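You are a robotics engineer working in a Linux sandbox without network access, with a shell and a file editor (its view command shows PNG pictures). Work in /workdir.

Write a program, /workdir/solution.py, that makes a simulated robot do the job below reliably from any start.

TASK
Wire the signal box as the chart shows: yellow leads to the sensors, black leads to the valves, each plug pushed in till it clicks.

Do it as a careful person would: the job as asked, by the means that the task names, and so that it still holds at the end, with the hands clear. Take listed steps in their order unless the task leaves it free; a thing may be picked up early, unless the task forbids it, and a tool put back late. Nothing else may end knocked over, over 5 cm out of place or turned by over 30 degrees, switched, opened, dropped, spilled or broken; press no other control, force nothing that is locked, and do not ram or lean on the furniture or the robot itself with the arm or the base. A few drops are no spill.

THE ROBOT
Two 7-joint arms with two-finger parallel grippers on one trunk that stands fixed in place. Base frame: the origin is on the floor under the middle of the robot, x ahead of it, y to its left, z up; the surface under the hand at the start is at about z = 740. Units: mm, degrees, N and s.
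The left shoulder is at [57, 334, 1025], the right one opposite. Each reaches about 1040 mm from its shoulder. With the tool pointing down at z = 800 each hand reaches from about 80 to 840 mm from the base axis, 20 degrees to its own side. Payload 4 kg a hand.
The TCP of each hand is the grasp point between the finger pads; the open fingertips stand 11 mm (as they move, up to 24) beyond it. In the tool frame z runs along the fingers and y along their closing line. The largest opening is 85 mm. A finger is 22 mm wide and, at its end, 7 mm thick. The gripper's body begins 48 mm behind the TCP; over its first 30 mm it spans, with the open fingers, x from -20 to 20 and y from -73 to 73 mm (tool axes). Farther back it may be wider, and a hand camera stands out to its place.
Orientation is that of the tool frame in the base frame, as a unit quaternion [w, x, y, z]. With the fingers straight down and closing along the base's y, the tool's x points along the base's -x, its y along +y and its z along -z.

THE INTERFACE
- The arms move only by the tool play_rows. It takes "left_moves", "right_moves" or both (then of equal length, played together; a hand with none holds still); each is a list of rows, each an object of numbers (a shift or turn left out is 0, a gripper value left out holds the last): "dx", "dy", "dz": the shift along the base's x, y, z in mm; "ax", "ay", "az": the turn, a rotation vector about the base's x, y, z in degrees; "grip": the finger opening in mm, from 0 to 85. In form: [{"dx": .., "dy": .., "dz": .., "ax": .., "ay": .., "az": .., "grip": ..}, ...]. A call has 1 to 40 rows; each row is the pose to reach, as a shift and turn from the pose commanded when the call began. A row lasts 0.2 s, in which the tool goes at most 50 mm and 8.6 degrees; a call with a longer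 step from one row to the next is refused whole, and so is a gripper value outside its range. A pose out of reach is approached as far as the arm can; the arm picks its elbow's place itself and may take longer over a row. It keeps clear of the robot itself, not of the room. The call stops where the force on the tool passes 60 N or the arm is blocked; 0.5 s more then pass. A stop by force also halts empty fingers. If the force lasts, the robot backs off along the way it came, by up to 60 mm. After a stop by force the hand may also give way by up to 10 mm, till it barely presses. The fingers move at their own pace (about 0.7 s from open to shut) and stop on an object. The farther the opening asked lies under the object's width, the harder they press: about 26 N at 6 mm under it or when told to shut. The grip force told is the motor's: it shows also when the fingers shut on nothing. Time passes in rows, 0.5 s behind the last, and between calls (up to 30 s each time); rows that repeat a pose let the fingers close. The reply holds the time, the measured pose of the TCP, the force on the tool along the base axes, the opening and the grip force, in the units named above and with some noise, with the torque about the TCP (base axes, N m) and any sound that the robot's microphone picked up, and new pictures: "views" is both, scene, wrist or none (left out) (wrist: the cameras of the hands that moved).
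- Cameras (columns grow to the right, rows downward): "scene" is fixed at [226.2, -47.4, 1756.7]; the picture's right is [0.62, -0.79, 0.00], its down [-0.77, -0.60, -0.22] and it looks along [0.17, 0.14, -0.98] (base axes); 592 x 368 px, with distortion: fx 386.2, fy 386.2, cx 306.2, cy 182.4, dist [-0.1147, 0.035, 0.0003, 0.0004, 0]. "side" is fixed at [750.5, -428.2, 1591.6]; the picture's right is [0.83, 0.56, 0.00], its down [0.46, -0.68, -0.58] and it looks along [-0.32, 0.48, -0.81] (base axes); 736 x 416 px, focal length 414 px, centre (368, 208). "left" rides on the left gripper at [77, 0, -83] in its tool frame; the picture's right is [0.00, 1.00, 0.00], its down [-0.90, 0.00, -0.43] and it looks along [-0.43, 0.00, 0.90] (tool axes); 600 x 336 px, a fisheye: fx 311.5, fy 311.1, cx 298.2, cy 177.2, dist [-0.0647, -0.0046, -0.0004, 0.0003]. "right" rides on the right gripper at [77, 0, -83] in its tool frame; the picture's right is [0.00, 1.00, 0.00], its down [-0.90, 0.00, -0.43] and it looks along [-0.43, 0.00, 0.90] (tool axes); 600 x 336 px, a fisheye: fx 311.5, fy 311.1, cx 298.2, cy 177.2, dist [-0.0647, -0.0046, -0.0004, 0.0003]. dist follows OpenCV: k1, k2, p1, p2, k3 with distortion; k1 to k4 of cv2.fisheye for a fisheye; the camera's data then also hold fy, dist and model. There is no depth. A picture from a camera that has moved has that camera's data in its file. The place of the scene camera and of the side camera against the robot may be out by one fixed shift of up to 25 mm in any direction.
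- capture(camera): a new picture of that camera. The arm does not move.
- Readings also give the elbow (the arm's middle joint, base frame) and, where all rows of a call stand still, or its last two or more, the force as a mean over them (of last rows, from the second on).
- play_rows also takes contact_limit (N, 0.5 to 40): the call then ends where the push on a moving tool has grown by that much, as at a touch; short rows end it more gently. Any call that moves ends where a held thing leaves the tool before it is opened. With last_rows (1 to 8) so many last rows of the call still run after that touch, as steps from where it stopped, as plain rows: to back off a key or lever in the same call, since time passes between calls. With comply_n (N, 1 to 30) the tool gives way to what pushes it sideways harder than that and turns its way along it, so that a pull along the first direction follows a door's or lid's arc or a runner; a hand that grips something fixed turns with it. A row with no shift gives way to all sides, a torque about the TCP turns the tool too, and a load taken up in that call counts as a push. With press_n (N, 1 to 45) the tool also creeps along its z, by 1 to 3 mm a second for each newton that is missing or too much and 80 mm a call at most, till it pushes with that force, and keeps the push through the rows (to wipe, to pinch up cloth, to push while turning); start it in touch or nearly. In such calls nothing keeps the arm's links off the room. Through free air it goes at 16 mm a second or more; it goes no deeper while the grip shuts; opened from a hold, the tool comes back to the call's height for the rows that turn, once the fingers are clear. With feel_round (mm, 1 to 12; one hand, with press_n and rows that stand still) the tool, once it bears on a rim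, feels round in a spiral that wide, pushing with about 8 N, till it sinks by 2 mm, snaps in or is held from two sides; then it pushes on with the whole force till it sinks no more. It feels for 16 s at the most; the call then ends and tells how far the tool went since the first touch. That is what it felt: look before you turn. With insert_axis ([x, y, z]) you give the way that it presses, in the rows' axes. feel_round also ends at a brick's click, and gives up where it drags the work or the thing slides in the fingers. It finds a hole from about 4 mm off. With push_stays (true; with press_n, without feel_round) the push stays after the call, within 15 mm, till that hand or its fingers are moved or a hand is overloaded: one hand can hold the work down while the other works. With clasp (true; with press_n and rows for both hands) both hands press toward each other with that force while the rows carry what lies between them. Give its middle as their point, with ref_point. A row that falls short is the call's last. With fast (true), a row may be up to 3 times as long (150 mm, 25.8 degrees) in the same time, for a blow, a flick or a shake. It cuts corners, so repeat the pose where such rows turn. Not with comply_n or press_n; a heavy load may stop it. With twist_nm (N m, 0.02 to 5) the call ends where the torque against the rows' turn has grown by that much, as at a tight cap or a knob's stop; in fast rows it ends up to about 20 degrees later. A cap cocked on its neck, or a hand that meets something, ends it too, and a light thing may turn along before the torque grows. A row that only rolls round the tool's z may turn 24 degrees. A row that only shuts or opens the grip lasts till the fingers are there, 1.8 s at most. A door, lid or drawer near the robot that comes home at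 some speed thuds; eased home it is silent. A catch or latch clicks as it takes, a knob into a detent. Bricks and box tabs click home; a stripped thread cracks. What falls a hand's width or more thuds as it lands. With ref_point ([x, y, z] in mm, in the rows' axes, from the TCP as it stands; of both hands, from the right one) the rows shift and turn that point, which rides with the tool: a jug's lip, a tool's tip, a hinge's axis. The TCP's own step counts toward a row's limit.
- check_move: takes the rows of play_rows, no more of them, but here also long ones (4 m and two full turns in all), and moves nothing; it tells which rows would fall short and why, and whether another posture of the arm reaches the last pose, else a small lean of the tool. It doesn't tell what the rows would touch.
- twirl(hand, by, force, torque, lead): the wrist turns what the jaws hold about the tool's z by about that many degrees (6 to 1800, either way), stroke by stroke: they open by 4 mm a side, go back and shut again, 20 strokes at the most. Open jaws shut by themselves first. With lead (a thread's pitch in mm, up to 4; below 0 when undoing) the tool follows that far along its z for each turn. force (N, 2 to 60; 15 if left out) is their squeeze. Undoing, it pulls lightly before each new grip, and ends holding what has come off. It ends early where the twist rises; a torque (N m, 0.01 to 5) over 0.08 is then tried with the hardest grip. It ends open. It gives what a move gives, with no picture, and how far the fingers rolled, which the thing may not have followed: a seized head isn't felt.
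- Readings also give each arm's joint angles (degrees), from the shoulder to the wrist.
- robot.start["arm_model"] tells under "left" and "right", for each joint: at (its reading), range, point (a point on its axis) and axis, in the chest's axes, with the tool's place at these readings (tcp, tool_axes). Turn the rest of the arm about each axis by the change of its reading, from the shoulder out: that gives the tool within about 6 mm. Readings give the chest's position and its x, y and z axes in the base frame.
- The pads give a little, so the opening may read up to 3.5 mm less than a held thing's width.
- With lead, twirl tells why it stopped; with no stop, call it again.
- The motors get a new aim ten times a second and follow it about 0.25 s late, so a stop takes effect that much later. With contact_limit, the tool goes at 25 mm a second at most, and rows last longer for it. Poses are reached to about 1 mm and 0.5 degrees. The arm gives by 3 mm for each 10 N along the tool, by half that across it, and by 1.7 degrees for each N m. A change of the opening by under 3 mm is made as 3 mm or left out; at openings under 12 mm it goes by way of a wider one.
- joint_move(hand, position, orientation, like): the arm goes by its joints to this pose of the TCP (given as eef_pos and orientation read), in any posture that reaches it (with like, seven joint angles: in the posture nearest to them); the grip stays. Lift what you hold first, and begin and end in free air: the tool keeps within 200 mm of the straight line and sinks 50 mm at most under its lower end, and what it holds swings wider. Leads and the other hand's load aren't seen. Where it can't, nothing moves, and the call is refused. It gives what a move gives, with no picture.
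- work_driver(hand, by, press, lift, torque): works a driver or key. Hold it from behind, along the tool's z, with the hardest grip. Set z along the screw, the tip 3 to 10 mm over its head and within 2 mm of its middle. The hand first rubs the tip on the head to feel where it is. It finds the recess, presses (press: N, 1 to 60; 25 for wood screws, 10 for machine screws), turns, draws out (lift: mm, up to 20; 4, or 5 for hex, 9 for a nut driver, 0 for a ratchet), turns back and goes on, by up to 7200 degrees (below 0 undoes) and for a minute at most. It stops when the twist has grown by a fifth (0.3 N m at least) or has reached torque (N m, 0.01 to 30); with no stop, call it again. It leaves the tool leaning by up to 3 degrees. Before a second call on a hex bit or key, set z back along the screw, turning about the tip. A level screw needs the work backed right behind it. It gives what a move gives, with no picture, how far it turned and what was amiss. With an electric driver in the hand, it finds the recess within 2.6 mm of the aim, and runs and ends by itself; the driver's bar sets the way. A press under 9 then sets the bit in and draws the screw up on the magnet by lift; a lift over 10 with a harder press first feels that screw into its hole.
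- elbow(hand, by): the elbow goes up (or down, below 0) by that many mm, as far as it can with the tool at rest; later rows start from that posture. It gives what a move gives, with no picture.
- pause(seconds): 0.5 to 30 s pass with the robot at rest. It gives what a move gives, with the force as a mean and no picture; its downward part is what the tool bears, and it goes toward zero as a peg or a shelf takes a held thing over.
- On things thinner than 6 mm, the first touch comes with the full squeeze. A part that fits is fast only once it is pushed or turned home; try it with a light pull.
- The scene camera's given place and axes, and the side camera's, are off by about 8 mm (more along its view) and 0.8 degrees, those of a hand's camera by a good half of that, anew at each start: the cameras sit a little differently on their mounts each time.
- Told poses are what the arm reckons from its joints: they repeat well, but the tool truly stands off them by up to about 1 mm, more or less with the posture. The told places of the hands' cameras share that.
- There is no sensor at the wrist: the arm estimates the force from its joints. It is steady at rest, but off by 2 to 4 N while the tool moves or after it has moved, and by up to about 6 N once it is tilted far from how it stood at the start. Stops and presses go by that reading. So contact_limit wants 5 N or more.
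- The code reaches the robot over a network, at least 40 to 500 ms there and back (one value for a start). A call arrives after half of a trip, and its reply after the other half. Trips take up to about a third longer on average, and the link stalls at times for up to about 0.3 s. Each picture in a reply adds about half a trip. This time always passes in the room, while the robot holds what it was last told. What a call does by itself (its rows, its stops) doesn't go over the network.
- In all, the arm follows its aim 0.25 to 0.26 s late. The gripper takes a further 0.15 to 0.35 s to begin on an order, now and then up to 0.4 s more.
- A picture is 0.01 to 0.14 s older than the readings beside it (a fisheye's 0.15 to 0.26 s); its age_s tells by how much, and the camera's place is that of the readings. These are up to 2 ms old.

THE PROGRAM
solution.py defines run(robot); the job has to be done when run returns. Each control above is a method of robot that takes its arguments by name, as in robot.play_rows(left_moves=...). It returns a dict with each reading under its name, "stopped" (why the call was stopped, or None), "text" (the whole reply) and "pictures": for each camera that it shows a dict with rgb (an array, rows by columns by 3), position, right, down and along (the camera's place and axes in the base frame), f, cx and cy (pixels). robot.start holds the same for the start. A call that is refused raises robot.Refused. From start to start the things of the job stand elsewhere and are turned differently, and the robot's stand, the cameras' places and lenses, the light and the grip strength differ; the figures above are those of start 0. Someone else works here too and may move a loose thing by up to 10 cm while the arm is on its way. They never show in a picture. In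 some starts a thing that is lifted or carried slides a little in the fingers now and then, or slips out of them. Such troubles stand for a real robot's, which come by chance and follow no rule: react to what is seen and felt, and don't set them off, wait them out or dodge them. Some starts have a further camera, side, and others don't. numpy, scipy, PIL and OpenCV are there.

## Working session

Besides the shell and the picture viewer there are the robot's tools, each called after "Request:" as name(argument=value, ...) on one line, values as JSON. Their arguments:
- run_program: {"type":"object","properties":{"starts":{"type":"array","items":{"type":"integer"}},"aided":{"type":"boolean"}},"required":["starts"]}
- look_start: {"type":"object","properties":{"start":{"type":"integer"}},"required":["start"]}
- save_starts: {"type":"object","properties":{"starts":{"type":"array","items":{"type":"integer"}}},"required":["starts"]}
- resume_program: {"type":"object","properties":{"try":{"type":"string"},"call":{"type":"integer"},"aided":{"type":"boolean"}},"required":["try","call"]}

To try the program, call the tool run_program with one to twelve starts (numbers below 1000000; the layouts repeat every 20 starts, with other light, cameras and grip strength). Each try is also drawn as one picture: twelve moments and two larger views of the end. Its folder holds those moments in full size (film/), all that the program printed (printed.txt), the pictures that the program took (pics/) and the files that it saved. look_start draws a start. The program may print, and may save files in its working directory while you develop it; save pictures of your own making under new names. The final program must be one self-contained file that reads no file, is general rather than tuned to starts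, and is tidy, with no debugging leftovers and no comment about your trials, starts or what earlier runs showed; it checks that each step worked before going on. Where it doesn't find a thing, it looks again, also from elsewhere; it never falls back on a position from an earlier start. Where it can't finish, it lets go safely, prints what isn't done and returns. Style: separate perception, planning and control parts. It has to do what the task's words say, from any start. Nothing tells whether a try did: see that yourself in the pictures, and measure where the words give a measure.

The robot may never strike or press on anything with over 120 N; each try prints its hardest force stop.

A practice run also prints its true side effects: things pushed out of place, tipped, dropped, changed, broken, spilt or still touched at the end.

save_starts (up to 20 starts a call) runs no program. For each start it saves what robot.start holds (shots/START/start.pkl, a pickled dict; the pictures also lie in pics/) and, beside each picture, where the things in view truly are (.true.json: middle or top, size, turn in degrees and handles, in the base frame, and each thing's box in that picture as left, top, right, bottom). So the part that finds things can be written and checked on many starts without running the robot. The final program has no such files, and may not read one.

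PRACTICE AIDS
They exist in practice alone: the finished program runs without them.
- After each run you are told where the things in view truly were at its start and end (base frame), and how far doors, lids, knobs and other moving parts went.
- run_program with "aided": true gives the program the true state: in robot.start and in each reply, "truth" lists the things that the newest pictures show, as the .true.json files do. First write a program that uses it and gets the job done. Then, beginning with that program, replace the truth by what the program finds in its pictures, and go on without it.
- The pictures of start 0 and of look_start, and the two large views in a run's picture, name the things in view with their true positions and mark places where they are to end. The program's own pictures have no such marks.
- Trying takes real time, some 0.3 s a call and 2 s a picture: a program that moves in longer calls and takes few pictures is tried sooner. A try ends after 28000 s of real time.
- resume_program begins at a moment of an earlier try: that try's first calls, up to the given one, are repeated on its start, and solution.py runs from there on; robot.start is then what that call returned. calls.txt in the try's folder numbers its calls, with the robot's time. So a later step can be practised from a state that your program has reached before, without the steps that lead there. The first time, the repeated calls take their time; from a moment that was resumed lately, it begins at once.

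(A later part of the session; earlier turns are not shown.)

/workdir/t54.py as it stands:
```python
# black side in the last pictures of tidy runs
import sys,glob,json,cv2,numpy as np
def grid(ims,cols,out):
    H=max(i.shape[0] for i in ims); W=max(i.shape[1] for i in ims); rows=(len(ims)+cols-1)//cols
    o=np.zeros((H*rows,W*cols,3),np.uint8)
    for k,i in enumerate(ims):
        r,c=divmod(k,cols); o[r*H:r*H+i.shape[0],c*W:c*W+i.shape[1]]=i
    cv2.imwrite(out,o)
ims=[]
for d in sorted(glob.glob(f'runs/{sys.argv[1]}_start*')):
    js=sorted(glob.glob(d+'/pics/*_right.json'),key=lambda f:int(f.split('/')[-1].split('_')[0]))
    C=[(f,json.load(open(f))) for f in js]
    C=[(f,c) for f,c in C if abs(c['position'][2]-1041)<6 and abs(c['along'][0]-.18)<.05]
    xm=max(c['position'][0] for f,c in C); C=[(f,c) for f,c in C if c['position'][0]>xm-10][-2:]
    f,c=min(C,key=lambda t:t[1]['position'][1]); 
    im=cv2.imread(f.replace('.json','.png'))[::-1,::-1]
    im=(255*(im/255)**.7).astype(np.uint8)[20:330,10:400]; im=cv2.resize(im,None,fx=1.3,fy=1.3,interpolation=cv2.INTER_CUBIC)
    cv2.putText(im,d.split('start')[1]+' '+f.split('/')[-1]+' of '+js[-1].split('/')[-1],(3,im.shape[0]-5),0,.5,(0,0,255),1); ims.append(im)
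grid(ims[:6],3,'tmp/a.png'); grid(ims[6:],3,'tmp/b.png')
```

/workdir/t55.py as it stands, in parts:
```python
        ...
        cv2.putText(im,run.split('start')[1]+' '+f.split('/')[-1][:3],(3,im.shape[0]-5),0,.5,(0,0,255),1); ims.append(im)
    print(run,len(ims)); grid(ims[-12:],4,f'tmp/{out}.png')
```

View /workdir/runs/020_start30801/film.png

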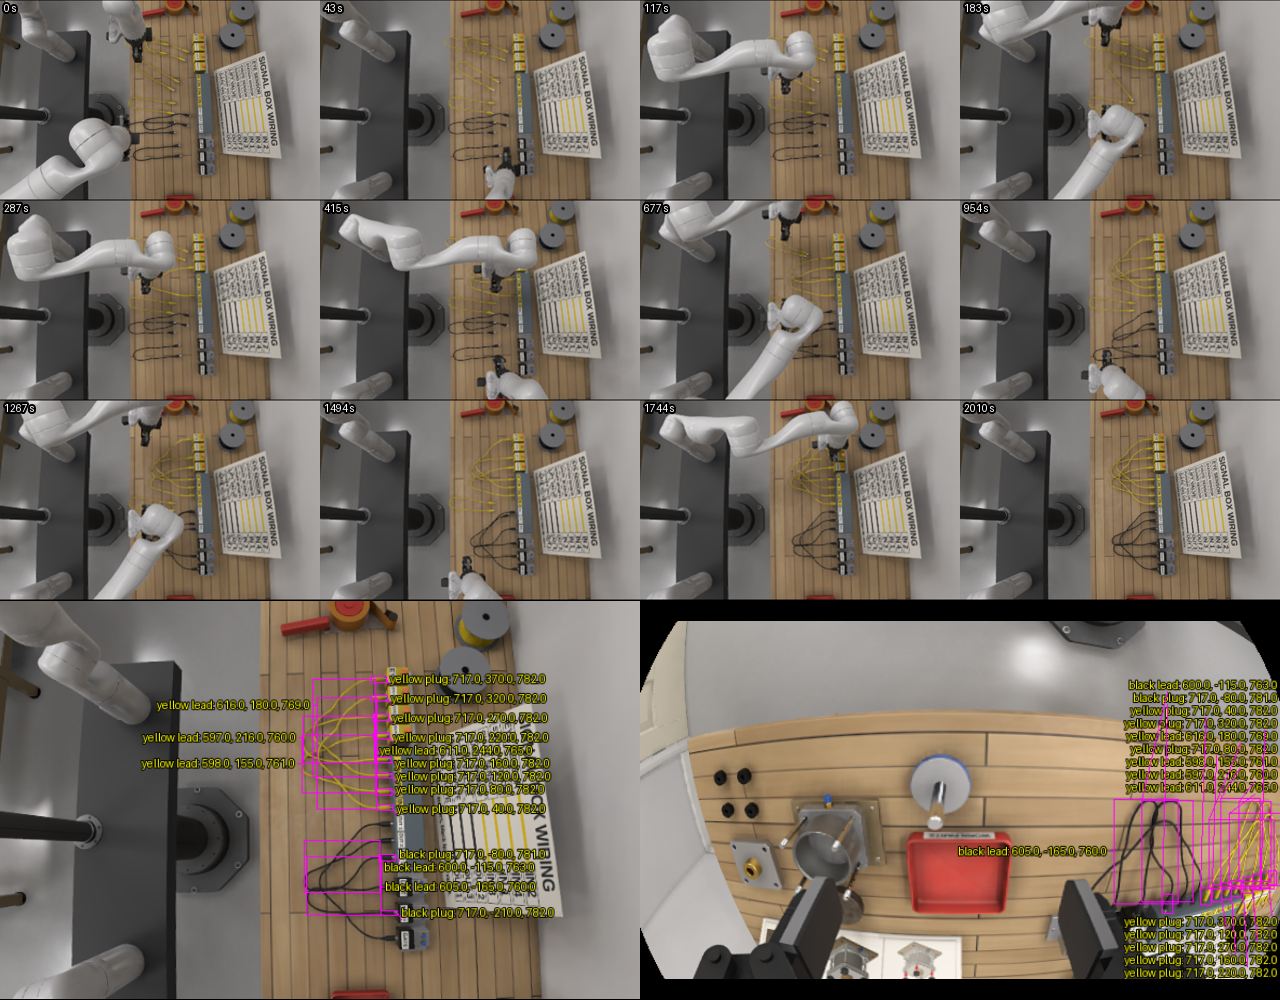

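Request:
run_program(starts=[40005,40106,40208,40309,40412,40513,40617,40719,40804,40918,41001,41110])

```text
start 40005: the program ran to its end; ended at 1509 s after 452 calls; force stops 0; side effects: none; picture: runs/021_start40005/film.png
truly, at the start (base frame, mm): yellow lead middle [410.0, 342.0, 743.0]; yellow plug middle [513.0, 416.0, 746.0], turned -64.0 degrees; yellow plug middle [532.0, 370.0, 746.0], turned -71.0 degrees; yellow lead middle [417.0, 266.0, 744.0]; yellow plug middle [539.0, 297.0, 746.0], turned -84.0 degrees; yellow plug middle [542.0, 247.0, 746.0], turned -88.0 degrees; yellow lead middle [344.0, 198.0, 743.0]; yellow plug middle [470.0, 216.0, 746.0], turned -93.0 degrees; yellow plug middle [467.0, 166.0, 746.0], turned -93.0 degrees; yellow lead middle [416.0, 119.0, 744.0]; yellow plug middle [542.0, 152.0, 746.0], turned -85.0 degrees; yellow plug middle [536.0, 105.0, 747.0], turned -84.0 degrees; black lead middle [419.0, 56.0, 744.0]; black plug middle [540.0, 65.0, 746.0], turned -100.0 degrees; black plug middle [542.0, 14.0, 746.0], turned -96.0 degrees; black lead middle [375.0, -40.0, 743.0]
truly, at the end (base frame, mm): yellow lead middle [466.0, 228.0, 769.0]; yellow plug middle [567.0, 370.0, 782.0], turned -90.0 degrees; yellow plug middle [567.0, 90.0, 782.0], turned -90.0 degrees; yellow lead middle [447.0, 261.0, 759.0]; yellow plug middle [567.0, 320.0, 782.0], turned -89.0 degrees; yellow plug middle [567.0, 210.0, 782.0], turned -90.0 degrees; yellow lead middle [460.0, 294.0, 765.0]; yellow plug middle [567.0, 420.0, 782.0], turned -90.0 degrees; yellow plug middle [567.0, 170.0, 782.0], turned -90.0 degrees; yellow lead middle [457.0, 174.0, 761.0]; yellow plug middle [567.0, 270.0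, 782.0], turned -89.0 degrees; yellow plug middle [567.0, 130.0, 782.0], turned -90.0 degrees; black lead middle [478.0, 15.0, 764.0]; black plug middle [566.0, 11.0, 782.0], turned -92.0 degrees; black plug middle [567.0, -100.0, 782.0], turned -91.0 degrees; black lead middle [447.0, -94.0, 761.0]
Setback: something is under the fingers.
Setback: the fingers do not shut on the right thing.
All leads are wired as the chart shows.

start 40106: the program ran to its end; ended at 1942 s after 560 calls; force stops 0; side effects: none; picture: runs/021_start40106/film.png
truly, at the start (base frame, mm): yellow lead middle [537.0, 437.0, 743.0]; yellow plug middle [659.0, 403.0, 746.0], turned -117.0 degrees; yellow plug middle [636.0, 358.0, 746.0], turned -117.0 degrees; yellow lead middle [478.0, 212.0, 743.0]; yellow plug middle [598.0, 251.0, 746.0], turned -83.0 degrees; yellow plug middle [604.0, 201.0, 746.0], turned -83.0 degrees; yellow lead middle [563.0, 131.0, 743.0]; yellow plug middle [677.0, 183.0, 746.0], turned -76.0 degrees; yellow plug middle [689.0, 135.0, 746.0], turned -77.0 degrees; yellow lead middle [512.0, 47.0, 743.0]; yellow plug middle [633.0, 91.0, 746.0], turned -81.0 degrees; yellow plug middle [636.0, 41.0, 746.0], turned -81.0 degrees; black lead middle [475.0, -42.0, 745.0]; black plug middle [594.0, -16.0, 746.0], turned 106.0 degrees; black plug middle [585.0, -97.0, 747.0], turned 59.0 degrees; black lead middle [479.0, -124.0, 743.0]
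truly, at the end (base frame, mm): yellow lead middle [611.0, 246.0, 765.0]; yellow plug middle [717.0, 370.0, 782.0], turned -90.0 degrees; yellow plug middle [717.0, 120.0, 782.0], turned -90.0 degrees; yellow lead middle [618.0, 180.0, 766.0]; yellow plug middle [717.0, 320.0, 782.0], turned -90.0 degrees; yellow plug middle [717.0, 40.0, 782.0], turned -91.0 degrees; yellow lead middle [597.0, 214.0, 759.0]; yellow plug middle [717.0, 270.0, 782.0], turned -90.0 degrees; yellow plug middle [717.0, 160.0, 782.0], turned -90.0 degrees; yellow lead middle [597.0, 152.0, 764.0]; yellow plug middle [717.0, 220.0, 782.0], turned -90.0 degrees; yellow plug middle [716.0, 80.0, 782.0], turned -90.0 degrees; black lead middle [605.0, -99.0, 765.0]; black plug middle [717.0, -40.0, 781.0], turned 89.0 degrees; black plug middle [717.0, -150.0, 782.0], turned 90.0 degrees; black lead middle [597.0, -144.0, 764.0]
All leads are wired as the chart shows.

start 40208: the program ran to its end; ended at 1703 s after 482 calls; force stops 0; side effects: none; picture: runs/021_start40208/film.png
truly, at the start (base frame, mm): yellow lead middle [566.0, 298.0, 743.0]; yellow plug middle [688.0, 264.0, 746.0], turned -117.0 degrees; yellow plug middle [666.0, 220.0, 746.0], turned -117.0 degrees; yellow lead middle [438.0, 67.0, 743.0]; yellow plug middle [558.0, 102.0, 747.0], turned -80.0 degrees; yellow plug middle [565.0, 41.0, 746.0], turned -95.0 degrees; yellow lead middle [576.0, 113.0, 743.0]; yellow plug middle [700.0, 138.0, 746.0], turned -86.0 degrees; yellow plug middle [701.0, 99.0, 746.0], turned -84.0 degrees; yellow lead middle [545.0, -4.0, 743.0]; yellow plug middle [671.0, 0.0, 746.0], turned -100.0 degrees; yellow plug middle [663.0, -49.0, 746.0],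 turned -100.0 degrees; black lead middle [561.0, -163.0, 744.0]; black plug middle [673.0, -104.0, 746.0], turned -75.0 degrees; black plug middle [687.0, -153.0, 746.0], turned -74.0 degrees; black lead middle [480.0, -199.0, 746.0]
truly, at the end (base frame, mm): yellow lead middle [610.0, 146.0, 769.0]; yellow plug middle [717.0, 270.0, 782.0], turned -90.0 degrees; yellow plug middle [717.0, 20.0, 782.0], turned -90.0 degrees; yellow lead middle [620.0, 77.0, 768.0]; yellow plug middle [717.0, 221.0, 782.0], turned -92.0 degrees; yellow plug middle [717.0, -60.0, 782.0], turned -91.0 degrees; yellow lead middle [596.0, 115.0, 760.0]; yellow plug middle [717.0, 170.0, 782.0], turned -90.0 degrees; yellow plug middle [717.0, 60.0, 782.0], turned -90.0 degrees; yellow lead middle [598.0, 52.0, 763.0]; yellow plug middle [716.0, 120.0, 782.0], turned -90.0 degrees; yellow plug middle [717.0, -20.0, 782.0], turned -90.0 degrees; black lead middle [599.0, -230.0, 765.0]; black plug middle [717.0, -180.0, 782.0], turned -90.0 degrees; black plug middle [717.0, -310.0, 782.0], turned -90.0 degrees; black lead middle [596.0, -198.0, 766.0]
Setback: the fingers do not shut on the right thing.
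All leads are wired as the chart shows.

start 40309: the program ran to its end; ended at 1310 s after 435 calls; force stops 0; side effects: none; picture: runs/021_start40309/film.png
truly, at the start (base frame, mm): yellow lead middle [523.0, 266.0, 743.0]; yellow plug middle [650.0, 264.0, 746.0], turned -102.0 degrees; yellow plug middle [639.0, 216.0, 746.0], turned -102.0 degrees; yellow lead middle [514.0, 100.0, 743.0]; yellow plug middle [633.0, 142.0, 746.0], turned -82.0 degrees; yellow plug middle [641.0, 93.0, 746.0], turned -82.0 degrees; yellow lead middle [510.0, -53.0, 743.0]; yellow plug middle [613.0, 10.0, 746.0], turned -76.0 degrees; yellow plug middle [640.0, -34.0, 746.0], turned -69.0 degrees; yellow lead middle [454.0, -83.0, 745.0]; yellow plug middle [583.0, -103.0, 747.0], turned -105.0 degrees; yellow plug middle [558.0, -144.0, 746.0], turned -104.0 degrees; black lead middle [431.0, -199.0, 743.0]; black plug middle [557.0, -182.0, 746.0], turned -94.0 degrees; black plug middle [553.0, -232.0, 746.0], turned -94.0 degrees; black lead middle [525.0, -241.0, 744.0]
truly, at the end (base frame, mm): yellow lead middle [561.0, 89.0, 764.0]; yellow plug middle [667.0, 220.0, 782.0], turned -89.0 degrees; yellow plug middle [667.0, -30.0, 782.0], turned -90.0 degrees; yellow lead middle [569.0, 23.0, 765.0]; yellow plug middle [667.0, 170.0, 782.0], turned -90.0 degrees; yellow plug middle [667.0, -110.0, 782.0], turned -91.0 degrees; yellow lead middle [549.0, 82.0, 761.0]; yellow plug middle [667.0, 120.0, 782.0], turned -90.0 degrees; yellow plug middle [667.0, 10.0, 782.0], turned -90.0 degrees; yellow lead middle [548.0, 1.0, 761.0]; yellow plug middle [667.0, 70.0, 782.0], turned -90.0 degrees; yellow plug middle [667.0, -70.0,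 782.0], turned -90.0 degrees; black lead middle [565.0, -285.0, 765.0]; black plug middle [667.0, -150.0, 782.0], turned -90.0 degrees; black plug middle [667.0, -420.0, 782.0], turned -90.0 degrees; black lead middle [547.0, -250.0, 761.0]
Setback: something is under the fingers.
All leads are wired as the chart shows.

start 40412: the program ran to its end; ended at 1370 s after 422 calls; force stops 0; side effects: none; picture: runs/021_start40412/film.png
truly, at the start (base frame, mm): yellow lead middle [406.0, 306.0, 743.0]; yellow plug middle [524.0, 351.0, 746.0], turned -80.0 degrees; yellow plug middle [532.0, 302.0, 746.0], turned -80.0 degrees; yellow lead middle [317.0, 125.0, 744.0]; yellow plug middle [442.0, 147.0, 746.0], turned -90.0 degrees; yellow plug middle [441.0, 98.0, 746.0], turned -91.0 degrees; yellow lead middle [407.0, 151.0, 743.0]; yellow plug middle [533.0, 165.0, 746.0], turned -95.0 degrees; yellow plug middle [529.0, 115.0, 746.0], turned -95.0 degrees; yellow lead middle [389.0, 60.0, 743.0]; yellow plug middle [514.0, 82.0, 746.0], turned -91.0 degrees; yellow plug middle [513.0, 32.0, 746.0], turned -91.0 degrees; black lead middle [339.0, -174.0, 745.0]; black plug middle [438.0, -93.0, 747.0], turned -58.0 degrees; black plug middle [459.0, -137.0, 747.0], turned -62.0 degrees; black lead middle [415.0, -174.0, 744.0]
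truly, at the end (base frame, mm): yellow lead middle [460.0, 196.0, 769.0]; yellow plug middle [567.0, 320.0, 782.0], turned -90.0 degrees; yellow plug middle [567.0, 70.0, 782.0], turned -90.0 degrees; yellow lead middle [466.0, 128.0, 768.0]; yellow plug middle [567.0, 270.0, 782.0], turned -89.0 degrees; yellow plug middle [567.0, -10.0, 782.0], turned -91.0 degrees; yellow lead middle [449.0, 112.0, 762.0]; yellow plug middle [567.0, 170.0, 782.0], turned -90.0 degrees; yellow plug middle [566.0, 30.0, 782.0], turned -89.0 degrees; yellow lead middle [450.0, 146.0, 762.0]; yellow plug middle [567.0, 220.0, 782.0], turned -90.0 degrees; yellow plug middle [567.0, 110.0, 782.0], turned -90.0 degrees; black lead middle [465.0, -185.0, 765.0]; black plug middle [567.0, -50.0, 782.0], turned -90.0 degrees; black plug middle [567.0, -320.0, 782.0], turned -91.0 degrees; black lead middle [446.0, -142.0, 762.0]
Setback: the fingers do not shut on the right thing.
All leads are wired as the chart shows.

start 40513: the program ran to its end; ended at 2124 s after 555 calls; force stops 0; side effects: none; picture: runs/021_start40513/film.png
truly, at the start (base frame, mm): yellow lead middle [525.0, 488.0, 743.0]; yellow plug middle [647.0, 453.0, 746.0], turned -117.0 degrees; yellow plug middle [624.0, 408.0, 746.0], turned -117.0 degrees; yellow lead middle [455.0, 238.0, 743.0]; yellow plug middle [550.0, 321.0, 746.0], turned -60.0 degrees; yellow plug middle [575.0, 278.0, 746.0], turned -60.0 degrees; yellow lead middle [498.0, 156.0, 743.0]; yellow plug middle [606.0, 222.0, 746.0], turned -70.0 degrees; yellow plug middle [623.0, 175.0, 746.0], turned -70.0 degrees; yellow lead middle [470.0, 36.0, 745.0]; yellow plug middle [561.0, 124.0, 746.0], turned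 -58.0 degrees; yellow plug middle [588.0, 80.0, 747.0], turned -55.0 degrees; black lead middle [492.0, 23.0, 744.0]; black plug middle [618.0, 7.0, 746.0], turned -104.0 degrees; black plug middle [603.0, -34.0, 746.0], turned -106.0 degrees; black lead middle [456.0, -107.0, 744.0]
truly, at the end (base frame, mm): yellow lead middle [560.0, 299.0, 768.0]; yellow plug middle [667.0, 420.0, 782.0], turned -90.0 degrees; yellow plug middle [667.0, 170.0, 782.0], turned -90.0 degrees; yellow lead middle [550.0, 276.0, 758.0]; yellow plug middle [667.0, 320.0, 782.0], turned -90.0 degrees; yellow plug middle [667.0, 210.0, 782.0], turned -89.0 degrees; yellow lead middle [570.0, 225.0, 766.0]; yellow plug middle [667.0, 370.0, 782.0], turned -89.0 degrees; yellow plug middle [666.0, 91.0, 781.0], turned -92.0 degrees; yellow lead middle [549.0, 207.0, 760.0]; yellow plug middle [666.0, 270.0, 782.0], turned -90.0 degrees; yellow plug middle [667.0, 130.0, 782.0], turned -90.0 degrees; black lead middle [563.0, -83.0, 769.0]; black plug middle [666.0, 50.0, 782.0], turned -89.0 degrees; black plug middle [667.0, -220.0, 782.0], turned -91.0 degrees; black lead middle [553.0, -33.0, 763.0]
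Setback: the fingers do not shut on the right thing.
All leads are wired as the chart shows.

start 40617: the program ran to its end; ended at 1864 s after 557 calls; force stops 0; side effects: none; picture: runs/021_start40617/film.png
truly, at the start (base frame, mm): yellow lead middle [491.0, 261.0, 743.0]; yellow plug middle [594.0, 332.0, 746.0], turned -68.0 degrees; yellow plug middle [617.0, 287.0, 746.0], turned -70.0 degrees; yellow lead middle [423.0, 182.0, 745.0]; yellow plug middle [548.0, 190.0, 746.0], turned 95.0 degrees; yellow plug middle [533.0, 140.0, 747.0], turned 62.0 degrees; yellow lead middle [502.0, 77.0, 743.0]; yellow plug middle [624.0, 110.0, 746.0], turned -86.0 degrees; yellow plug middle [628.0, 60.0, 746.0], turned -86.0 degrees; yellow lead middle [516.0, -51.0, 743.0]; yellow plug middle [631.0, 1.0, 746.0], turned -77.0 degrees; yellow plug middle [642.0, -48.0, 746.0], turned -77.0 degrees; black lead middle [446.0, -157.0, 744.0]; black plug middle [566.0, -103.0, 746.0], turned -73.0 degrees; black plug middle [564.0, -147.0, 746.0], turned -72.0 degrees; black lead middle [421.0, -213.0, 744.0]
truly, at the end (base frame, mm): yellow lead middle [560.0, 194.0, 769.0]; yellow plug middle [666.0, 320.0, 781.0], turned -91.0 degrees; yellow plug middle [667.0, 70.0, 782.0], turned -90.0 degrees; yellow lead middle [558.0, 121.0, 767.0]; yellow plug middle [667.0, 170.0, 782.0], turned 90.0 degrees; yellow plug middle [667.0, 30.0, 782.0], turned 90.0 degrees; yellow lead middle [551.0, 143.0, 763.0]; yellow plug middle [667.0, 220.0, 782.0], turned -90.0 degrees; yellow plug middle [667.0, 110.0, 782.0], turned -90.0 degrees; yellow lead middle [567.0, 124.0, 773.0]; yellow plug middle [667.0, 270.0, 782.0], turned -90.0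 degrees; yellow plug middle [667.0, -10.0, 782.0], turned -90.0 degrees; black lead middle [548.0, -188.0, 761.0]; black plug middle [667.0, -130.0, 782.0], turned -90.0 degrees; black plug middle [667.0, -260.0, 781.0], turned -90.0 degrees; black lead middle [546.0, -149.0, 763.0]
Setback: something is under the fingers.
All leads are wired as the chart shows.

start 40719: the program ran to its end; ended at 1777 s after 483 calls; force stops 0; side effects: none; picture: runs/021_start40719/film.png
truly, at the start (base frame, mm): yellow lead middle [570.0, 401.0, 743.0]; yellow plug middle [695.0, 414.0, 746.0], turned -95.0 degrees; yellow plug middle [691.0, 365.0, 746.0], turned -95.0 degrees; yellow lead middle [495.0, 278.0, 743.0]; yellow plug middle [621.0, 262.0, 746.0], turned -108.0 degrees; yellow plug middle [605.0, 215.0, 746.0], turned -108.0 degrees; yellow lead middle [567.0, 117.0, 743.0]; yellow plug middle [676.0, 182.0, 746.0], turned -70.0 degrees; yellow plug middle [692.0, 135.0, 746.0], turned -70.0 degrees; yellow lead middle [545.0, 47.0, 743.0]; yellow plug middle [662.0, 95.0, 746.0], turned -79.0 degrees; yellow plug middle [672.0, 45.0, 746.0], turned -79.0 degrees; black lead middle [531.0, -100.0, 743.0]; black plug middle [638.0, -33.0, 746.0], turned -67.0 degrees; black plug middle [656.0, -80.0, 746.0], turned -72.0 degrees; black lead middle [502.0, -141.0, 744.0]
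truly, at the end (base frame, mm): yellow lead middle [610.0, 243.0, 768.0]; yellow plug middle [717.0, 370.0, 782.0], turned -89.0 degrees; yellow plug middle [717.0, 120.0, 782.0], turned -91.0 degrees; yellow lead middle [616.0, 176.0, 767.0]; yellow plug middle [716.0, 319.0, 782.0], turned -86.0 degrees; yellow plug middle [717.0, 40.0, 782.0], turned -91.0 degrees; yellow lead middle [596.0, 215.0, 760.0]; yellow plug middle [717.0, 270.0, 782.0], turned -90.0 degrees; yellow plug middle [717.0, 160.0, 782.0], turned -90.0 degrees; yellow lead middle [598.0, 150.0, 762.0]; yellow plug middle [717.0, 220.0, 782.0], turned -89.0 degrees; yellow plug middle [717.0, 80.0, 782.0], turned -90.0 degrees; black lead middle [614.0, -134.0, 766.0]; black plug middle [717.0, 0.0, 782.0], turned -90.0 degrees; black plug middle [717.0, -270.0, 782.0], turned -90.0 degrees; black lead middle [596.0, -96.0, 762.0]
All leads are wired as the chart shows.

start 40804: the program ran to its end; ended at 2106 s after 568 calls; force stops 0; side effects: none; picture: runs/021_start40804/film.png
truly, at the start (base frame, mm): yellow lead middle [539.0, 344.0, 743.0]; yellow plug middle [659.0, 303.0, 746.0], turned -120.0 degrees; yellow plug middle [633.0, 260.0, 746.0], turned -120.0 degrees; yellow lead middle [521.0, 91.0, 744.0]; yellow plug middle [611.0, 179.0, 746.0], turned -58.0 degrees; yellow plug middle [636.0, 141.0, 747.0], turned -59.0 degrees; yellow lead middle [561.0, 109.0, 746.0]; yellow plug middle [677.0, 101.0, 747.0], turned 97.0 degrees; yellow plug middle [675.0, 56.0, 746.0], turned 60.0 degrees; yellow lead middle [547.0, -77.0, 743.0]; yellow plug middle [658.0, -15.0, 746.0], turned -72.0 degrees; yellow plug middle [673.0, -63.0, 746.0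], turned -72.0 degrees; black lead middle [551.0, -202.0, 744.0]; black plug middle [643.0, -106.0, 746.0], turned -54.0 degrees; black plug middle [661.0, -156.0, 746.0], turned -51.0 degrees; black lead middle [474.0, -305.0, 744.0]
truly, at the end (base frame, mm): yellow lead middle [602.0, 134.0, 765.0]; yellow plug middle [717.0, 170.0, 782.0], turned -90.0 degrees; yellow plug middle [717.0, 60.0, 782.0], turned -91.0 degrees; yellow lead middle [613.0, 131.0, 762.0]; yellow plug middle [717.0, 270.0, 782.0], turned -89.0 degrees; yellow plug middle [717.0, 20.0, 782.0], turned -90.0 degrees; yellow lead middle [603.0, 67.0, 762.0]; yellow plug middle [717.0, 120.0, 782.0], turned -90.0 degrees; yellow plug middle [717.0, -20.0, 782.0], turned -91.0 degrees; yellow lead middle [617.0, 80.0, 766.0]; yellow plug middle [717.0, 220.0, 782.0], turned -89.0 degrees; yellow plug middle [716.0, -60.0, 782.0], turned -91.0 degrees; black lead middle [597.0, -237.0, 763.0]; black plug middle [716.0, -180.0, 782.0], turned -90.0 degrees; black plug middle [717.0, -310.0, 782.0], turned -90.0 degrees; black lead middle [601.0, -220.0, 765.0]
Setback: the plug is not where it was seen.
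Setback: the plug is not where it was seen.
Setback: the fingers do not shut on the right thing.
All leads are wired as the chart shows.

start 40918: the program ran to its end; ended at 1467 s after 453 calls; force stops 0; side effects: none; picture: runs/021_start40918/film.png
truly, at the start (base frame, mm): yellow lead middle [449.0, 248.0, 743.0]; yellow plug middle [567.0, 294.0, 746.0], turned -80.0 degrees; yellow plug middle [575.0, 244.0, 746.0], turned -80.0 degrees; yellow lead middle [522.0, 169.0, 745.0]; yellow plug middle [649.0, 188.0, 746.0], turned -92.0 degrees; yellow plug middle [643.0, 142.0, 747.0], turned -90.0 degrees; yellow lead middle [514.0, 144.0, 744.0]; yellow plug middle [629.0, 99.0, 746.0], turned -125.0 degrees; yellow plug middle [610.0, 57.0, 746.0], turned -125.0 degrees; yellow lead middle [504.0, -6.0, 743.0]; yellow plug middle [630.0, -7.0, 746.0], turned -102.0 degrees; yellow plug middle [620.0, -56.0, 746.0], turned -102.0 degrees; black lead middle [441.0, -218.0, 745.0]; black plug middle [534.0, -126.0, 746.0], turned -56.0 degrees; black plug middle [555.0, -175.0, 746.0], turned -52.0 degrees; black lead middle [425.0, -240.0, 744.0]
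truly, at the end (base frame, mm): yellow lead middle [560.0, 149.0, 789.0]; yellow plug middle [667.0, 270.0, 782.0], turned -89.0 degrees; yellow plug middle [667.0, 20.0, 782.0], turned -91.0 degrees; yellow lead middle [556.0, 134.0, 774.0]; yellow plug middle [667.0, 170.0, 782.0], turned -90.0 degrees; yellow plug middle [667.0, 60.0, 782.0], turned -90.0 degrees; yellow lead middle [551.0, 32.0, 762.0]; yellow plug middle [667.0, 120.0, 782.0], turned -90.0 degrees; yellow plug middle [667.0, -20.0, 782.0], turned -90.0 degrees; yellow lead middle [566.0, 79.0, 777.0]; yellow plug middle [667.0, 220.0, 782.0], turned -89.0 degrees; yellow plug middle [667.0, -60.0, 782.0], turned -90.0 degrees; black lead middle [552.0, -218.0, 764.0]; black plug middle [667.0, -140.0, 782.0], turned -90.0 degrees; black plug middle [667.0, -250.0, 782.0], turned -90.0 degrees; black lead middle [566.0, -234.0, 766.0]
Setback: the plug cannot be pulled anywhere.
All leads are wired as the chart shows.

start 41001: the program ran to its end; ended at 1312 s after 403 calls; force stops 0; side effects: none; picture: runs/021_start41001/film.png
truly, at the start (base frame, mm): yellow lead middle [467.0, 366.0, 743.0]; yellow plug middle [594.0, 360.0, 746.0], turned -104.0 degrees; yellow plug middle [582.0, 312.0, 746.0], turned -104.0 degrees; yellow lead middle [574.0, 345.0, 744.0]; yellow plug middle [697.0, 321.0, 746.0], turned -115.0 degrees; yellow plug middle [676.0, 275.0, 746.0], turned -115.0 degrees; yellow lead middle [523.0, 208.0, 743.0]; yellow plug middle [642.0, 164.0, 746.0], turned -122.0 degrees; yellow plug middle [615.0, 121.0, 746.0], turned -122.0 degrees; yellow lead middle [491.0, 45.0, 743.0]; yellow plug middle [618.0, 49.0, 746.0], turned -99.0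 degrees; yellow plug middle [609.0, 0.0, 746.0], turned -99.0 degrees; black lead middle [489.0, -71.0, 743.0]; black plug middle [613.0, -47.0, 746.0], turned -91.0 degrees; black plug middle [613.0, -97.0, 746.0], turned -91.0 degrees; black lead middle [564.0, -43.0, 744.0]
truly, at the end (base frame, mm): yellow lead middle [611.0, 243.0, 765.0]; yellow plug middle [716.0, 370.0, 782.0], turned -90.0 degrees; yellow plug middle [717.0, 120.0, 782.0], turned -90.0 degrees; yellow lead middle [597.0, 215.0, 760.0]; yellow plug middle [717.0, 270.0, 782.0], turned -90.0 degrees; yellow plug middle [716.0, 160.0, 782.0], turned -90.0 degrees; yellow lead middle [598.0, 155.0, 761.0]; yellow plug middle [716.0, 220.0, 782.0], turned -90.0 degrees; yellow plug middle [717.0, 80.0, 782.0], turned -90.0 degrees; yellow lead middle [616.0, 180.0, 769.0]; yellow plug middle [717.0, 320.0, 782.0], turned -90.0 degrees; yellow plug middle [717.0, 40.0, 782.0], turned -90.0 degrees; black lead middle [602.0, -158.0, 761.0]; black plug middle [717.0, -80.0, 782.0], turned -89.0 degrees; black plug middle [717.0, -210.0, 782.0], turned -89.0 degrees; black lead middle [598.0, -105.0, 762.0]
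All leads are wired as the chart shows.

start 41110: the program ran to its end; ended at 1262 s after 401 calls; force stops 0; side effects: none; picture: runs/021_start41110/film.png
truly, at the start (base frame, mm): yellow lead middle [487.0, 209.0, 743.0]; yellow plug middle [588.0, 284.0, 746.0], turned -62.0 degrees; yellow plug middle [609.0, 240.0, 746.0], turned -70.0 degrees; yellow lead middle [411.0, 121.0, 743.0]; yellow plug middle [533.0, 143.0, 746.0], turned -90.0 degrees; yellow plug middle [537.0, 91.0, 746.0], turned -96.0 degrees; yellow lead middle [518.0, 101.0, 744.0]; yellow plug middle [642.0, 104.0, 746.0], turned -96.0 degrees; yellow plug middle [639.0, 68.0, 746.0], turned -97.0 degrees; yellow lead middle [459.0, -59.0, 743.0]; yellow plug middle [581.0, -24.0, 746.0], turned -85.0 degrees; yellow plug middle [585.0, -74.0, 746.0], turned -85.0 degrees; black lead middle [433.0, -126.0, 743.0]; black plug middle [559.0, -118.0, 746.0], turned -98.0 degrees; black plug middle [553.0, -168.0, 746.0], turned -98.0 degrees; black lead middle [500.0, -222.0, 743.0]
truly, at the end (base frame, mm): yellow lead middle [548.0, 130.0, 764.0]; yellow plug middle [667.0, 170.0, 782.0], turned -90.0 degrees; yellow plug middle [667.0, 60.0, 782.0], turned -90.0 degrees; yellow lead middle [562.0, 131.0, 765.0]; yellow plug middle [667.0, 270.0, 781.0], turned -89.0 degrees; yellow plug middle [667.0, 20.0, 782.0], turned -89.0 degrees; yellow lead middle [552.0, 62.0, 766.0]; yellow plug middle [667.0, 120.0, 782.0], turned -90.0 degrees; yellow plug middle [667.0, -20.0, 782.0], turned -91.0 degrees; yellow lead middle [567.0, 82.0, 767.0]; yellow plug middle [667.0, 220.0, 782.0], turned -89.0 degrees; yellow plug middle [667.0, -60.0, 782.0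], turned -91.0 degrees; black lead middle [565.0, -236.0, 766.0]; black plug middle [667.0, -100.0, 782.0], turned -89.0 degrees; black plug middle [667.0, -370.0, 782.0], turned -90.0 degrees; black lead middle [547.0, -192.0, 761.0]
Setback: the plug is not where it was seen.
All leads are wired as the chart shows.
```

```bash
cd /workdir && python t54.py 021 && cat runs/02[01]_*/printed.txt | sort | uniq -c; grep -l Setback runs/02[01]_*/printed.txt | wc -l; cmp solution.py solution_v8.py && echo unchanged
```

```text
     24 All leads are wired as the chart shows.
      8 Setback: something is under the fingers.
      8 Setback: the fingers do not shut on the right thing.
      1 Setback: the plug cannot be pulled anywhere.
      2 Setback: the plug does not click.
      6 Setback: the plug is not where it was seen.
14
unchanged
```

View /workdir/tmp/a.png

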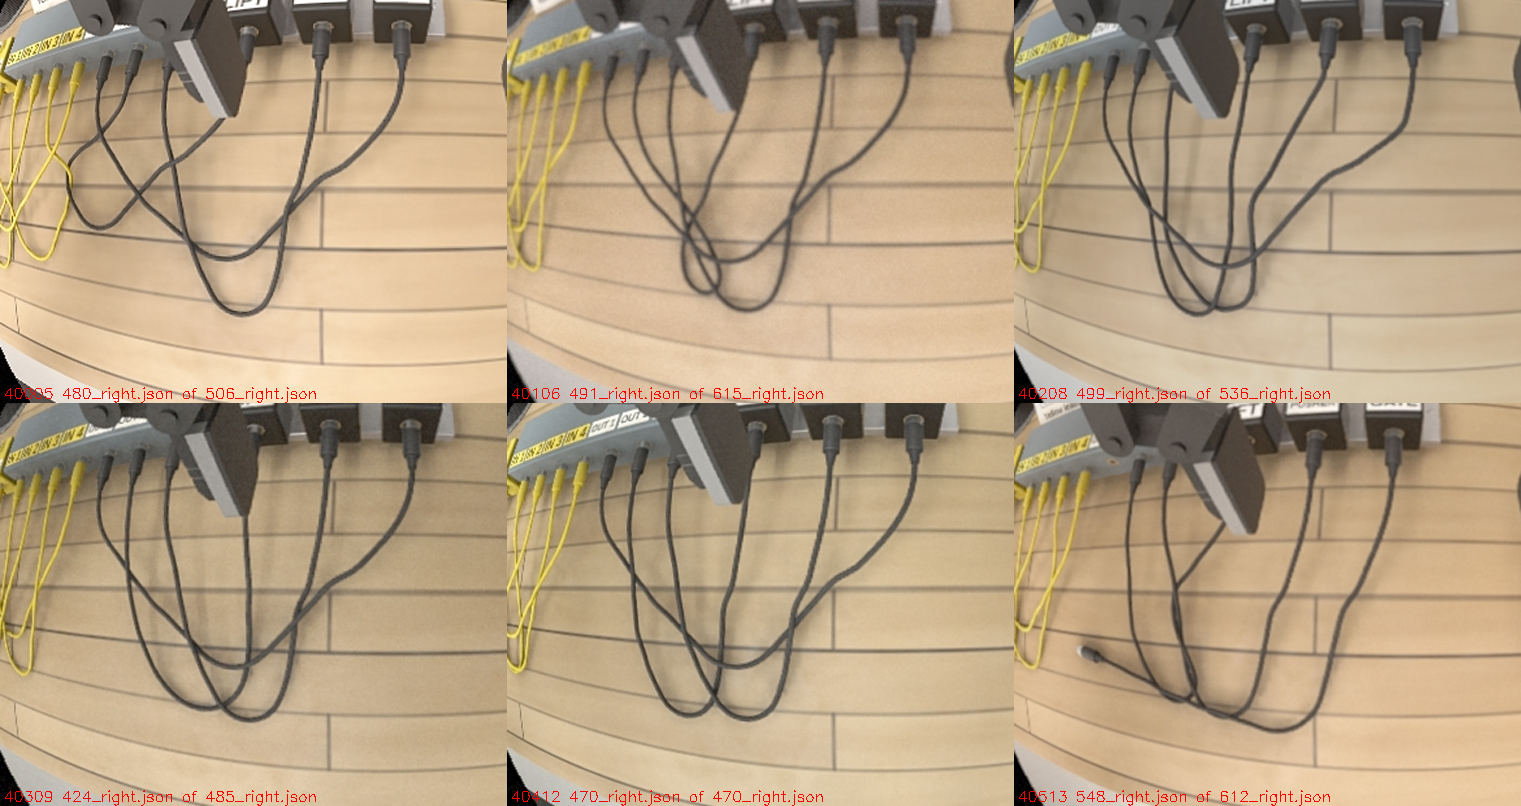

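View /workdir/tmp/b.png

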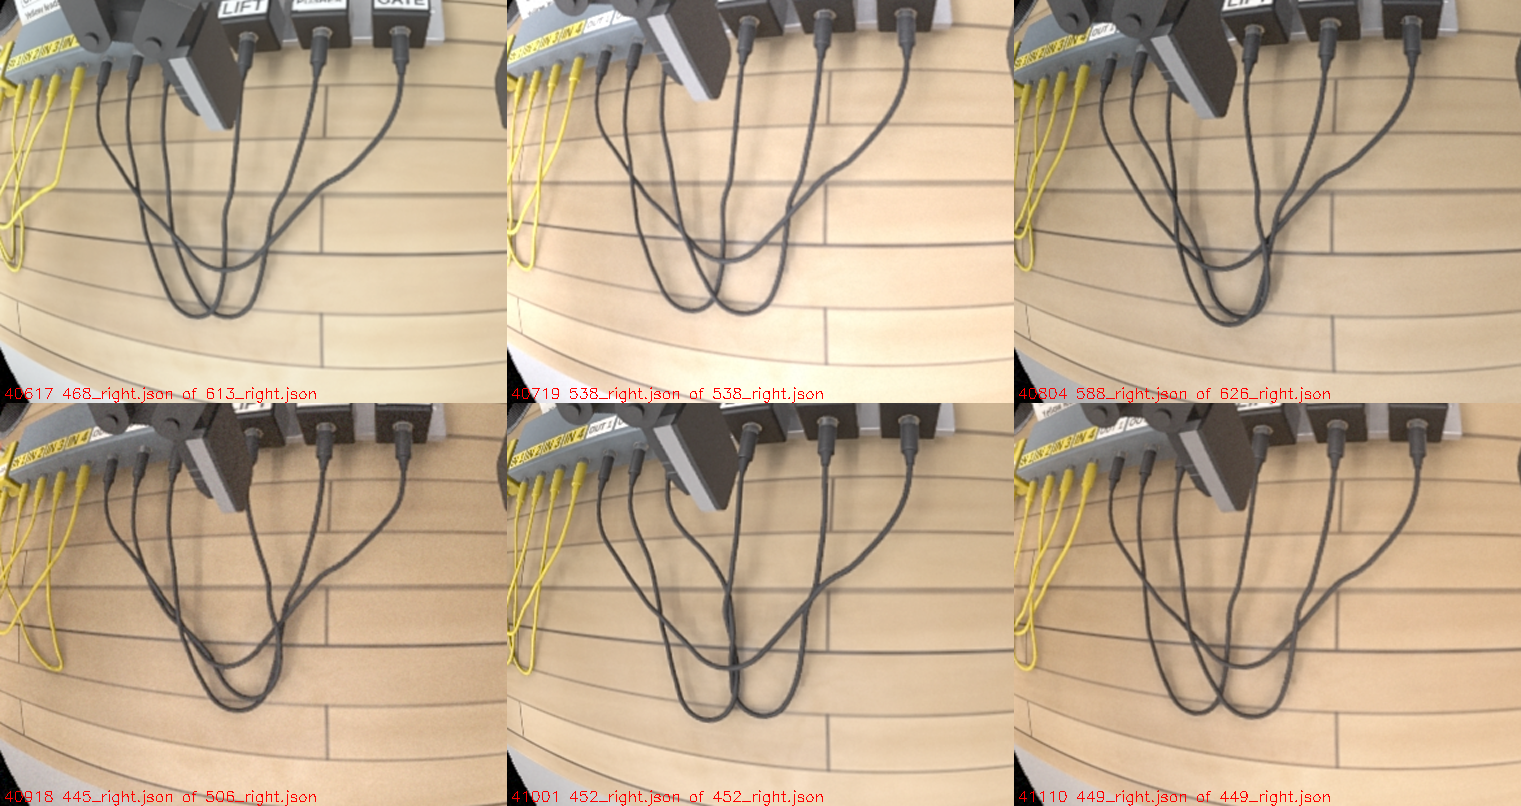

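```bash
cd /workdir && python t55.py 021_start40513
```

```text
021_start40513 22
```

View /workdir/tmp/a.png

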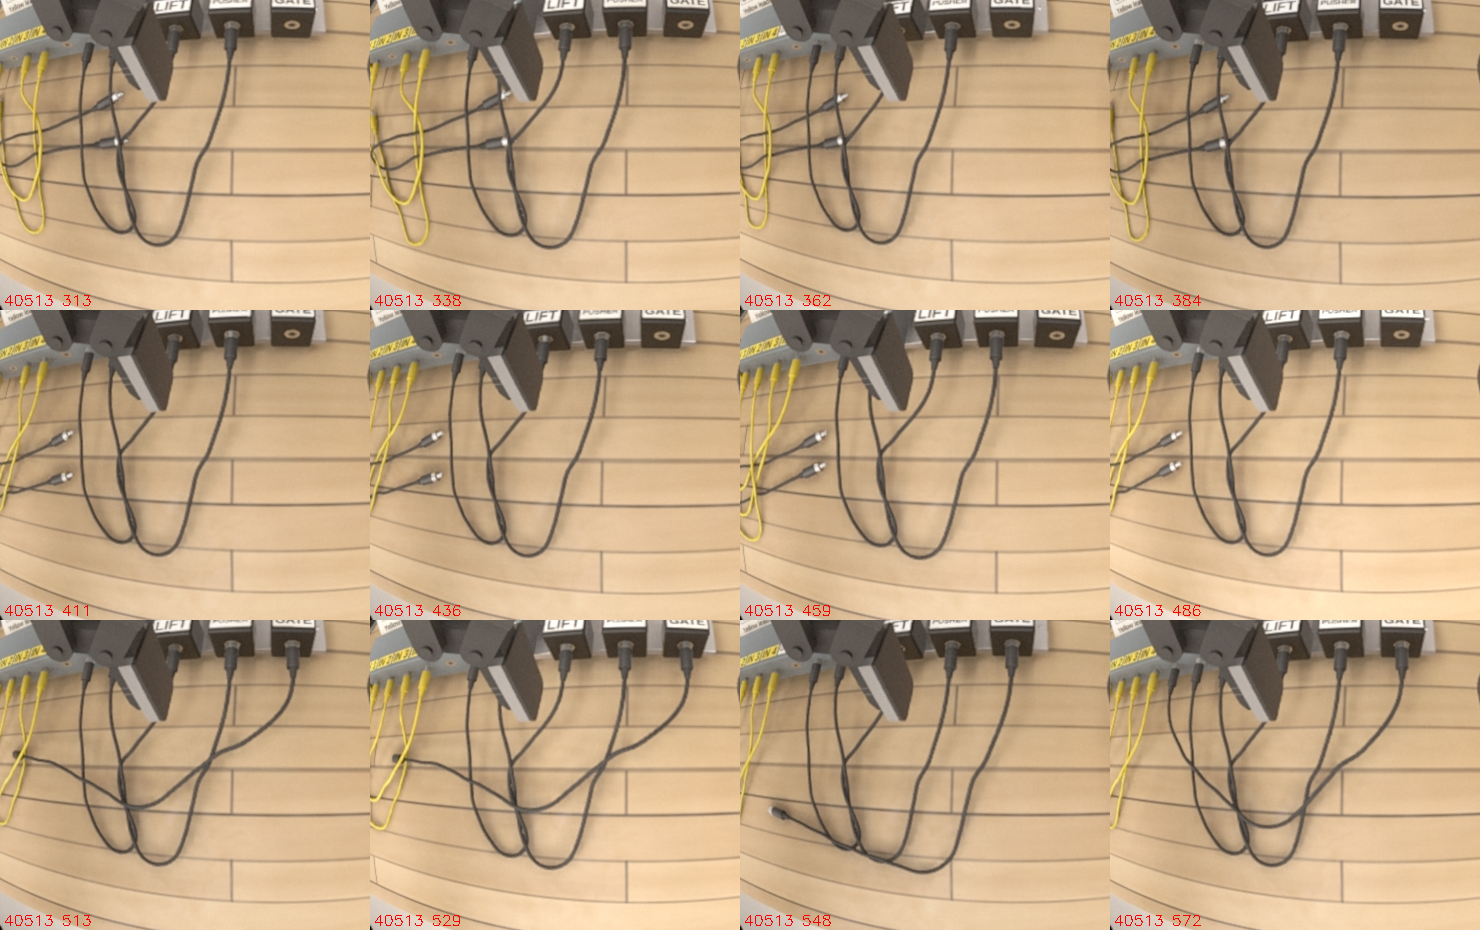

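```bash
cd /workdir && sed 's/ims\[-12:\]/ims[:12]/' t55.py > tmp/t55b.py && python tmp/t55b.py 021_start40513
```

```text
021_start40513 22
```

View /workdir/tmp/a.png

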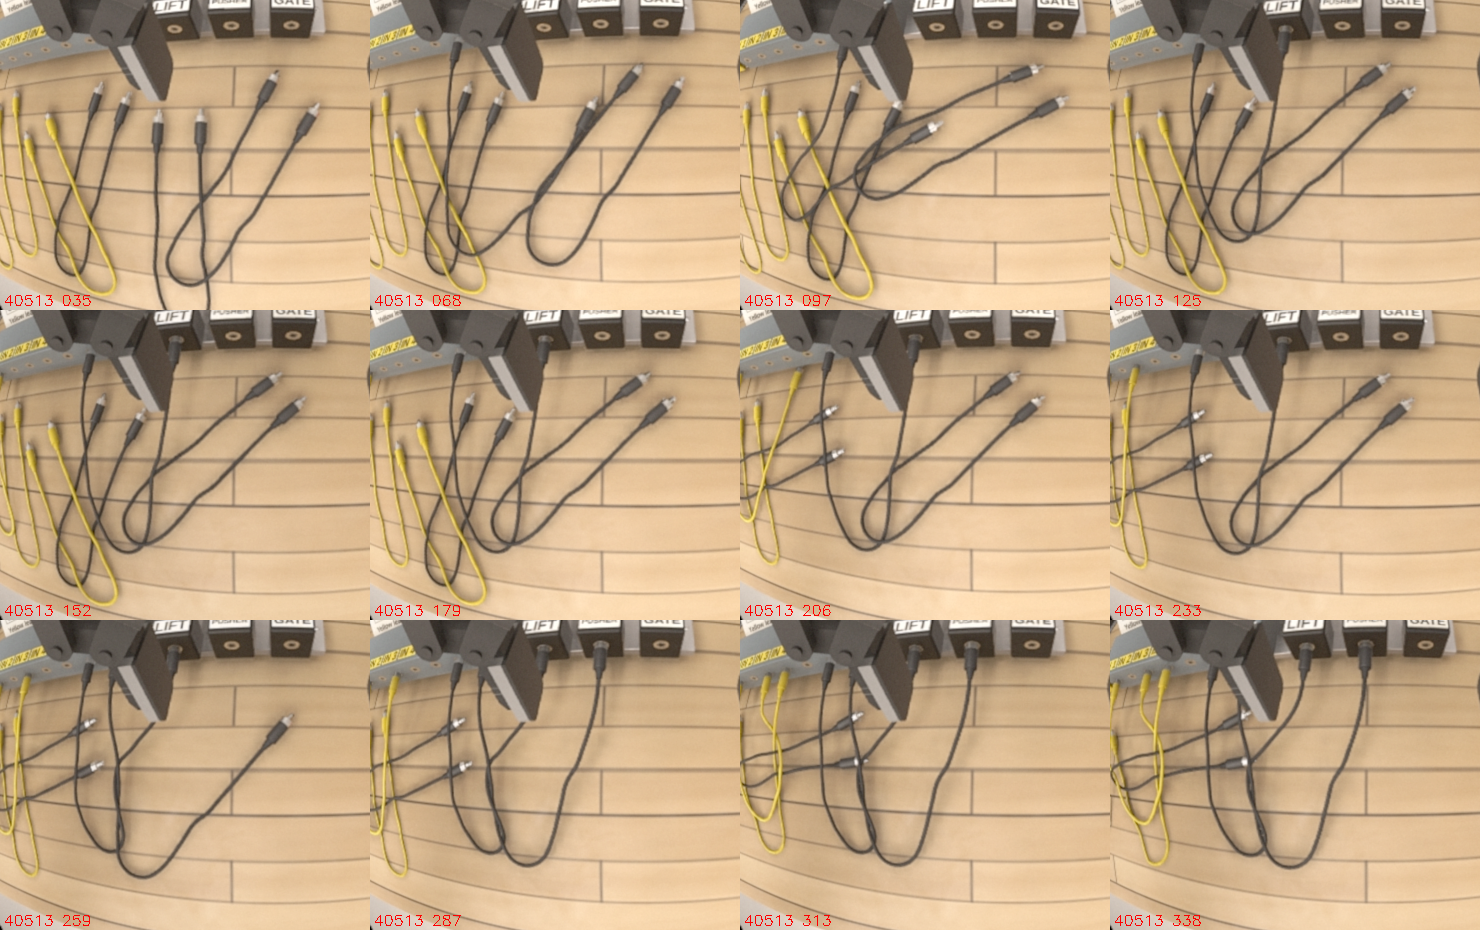

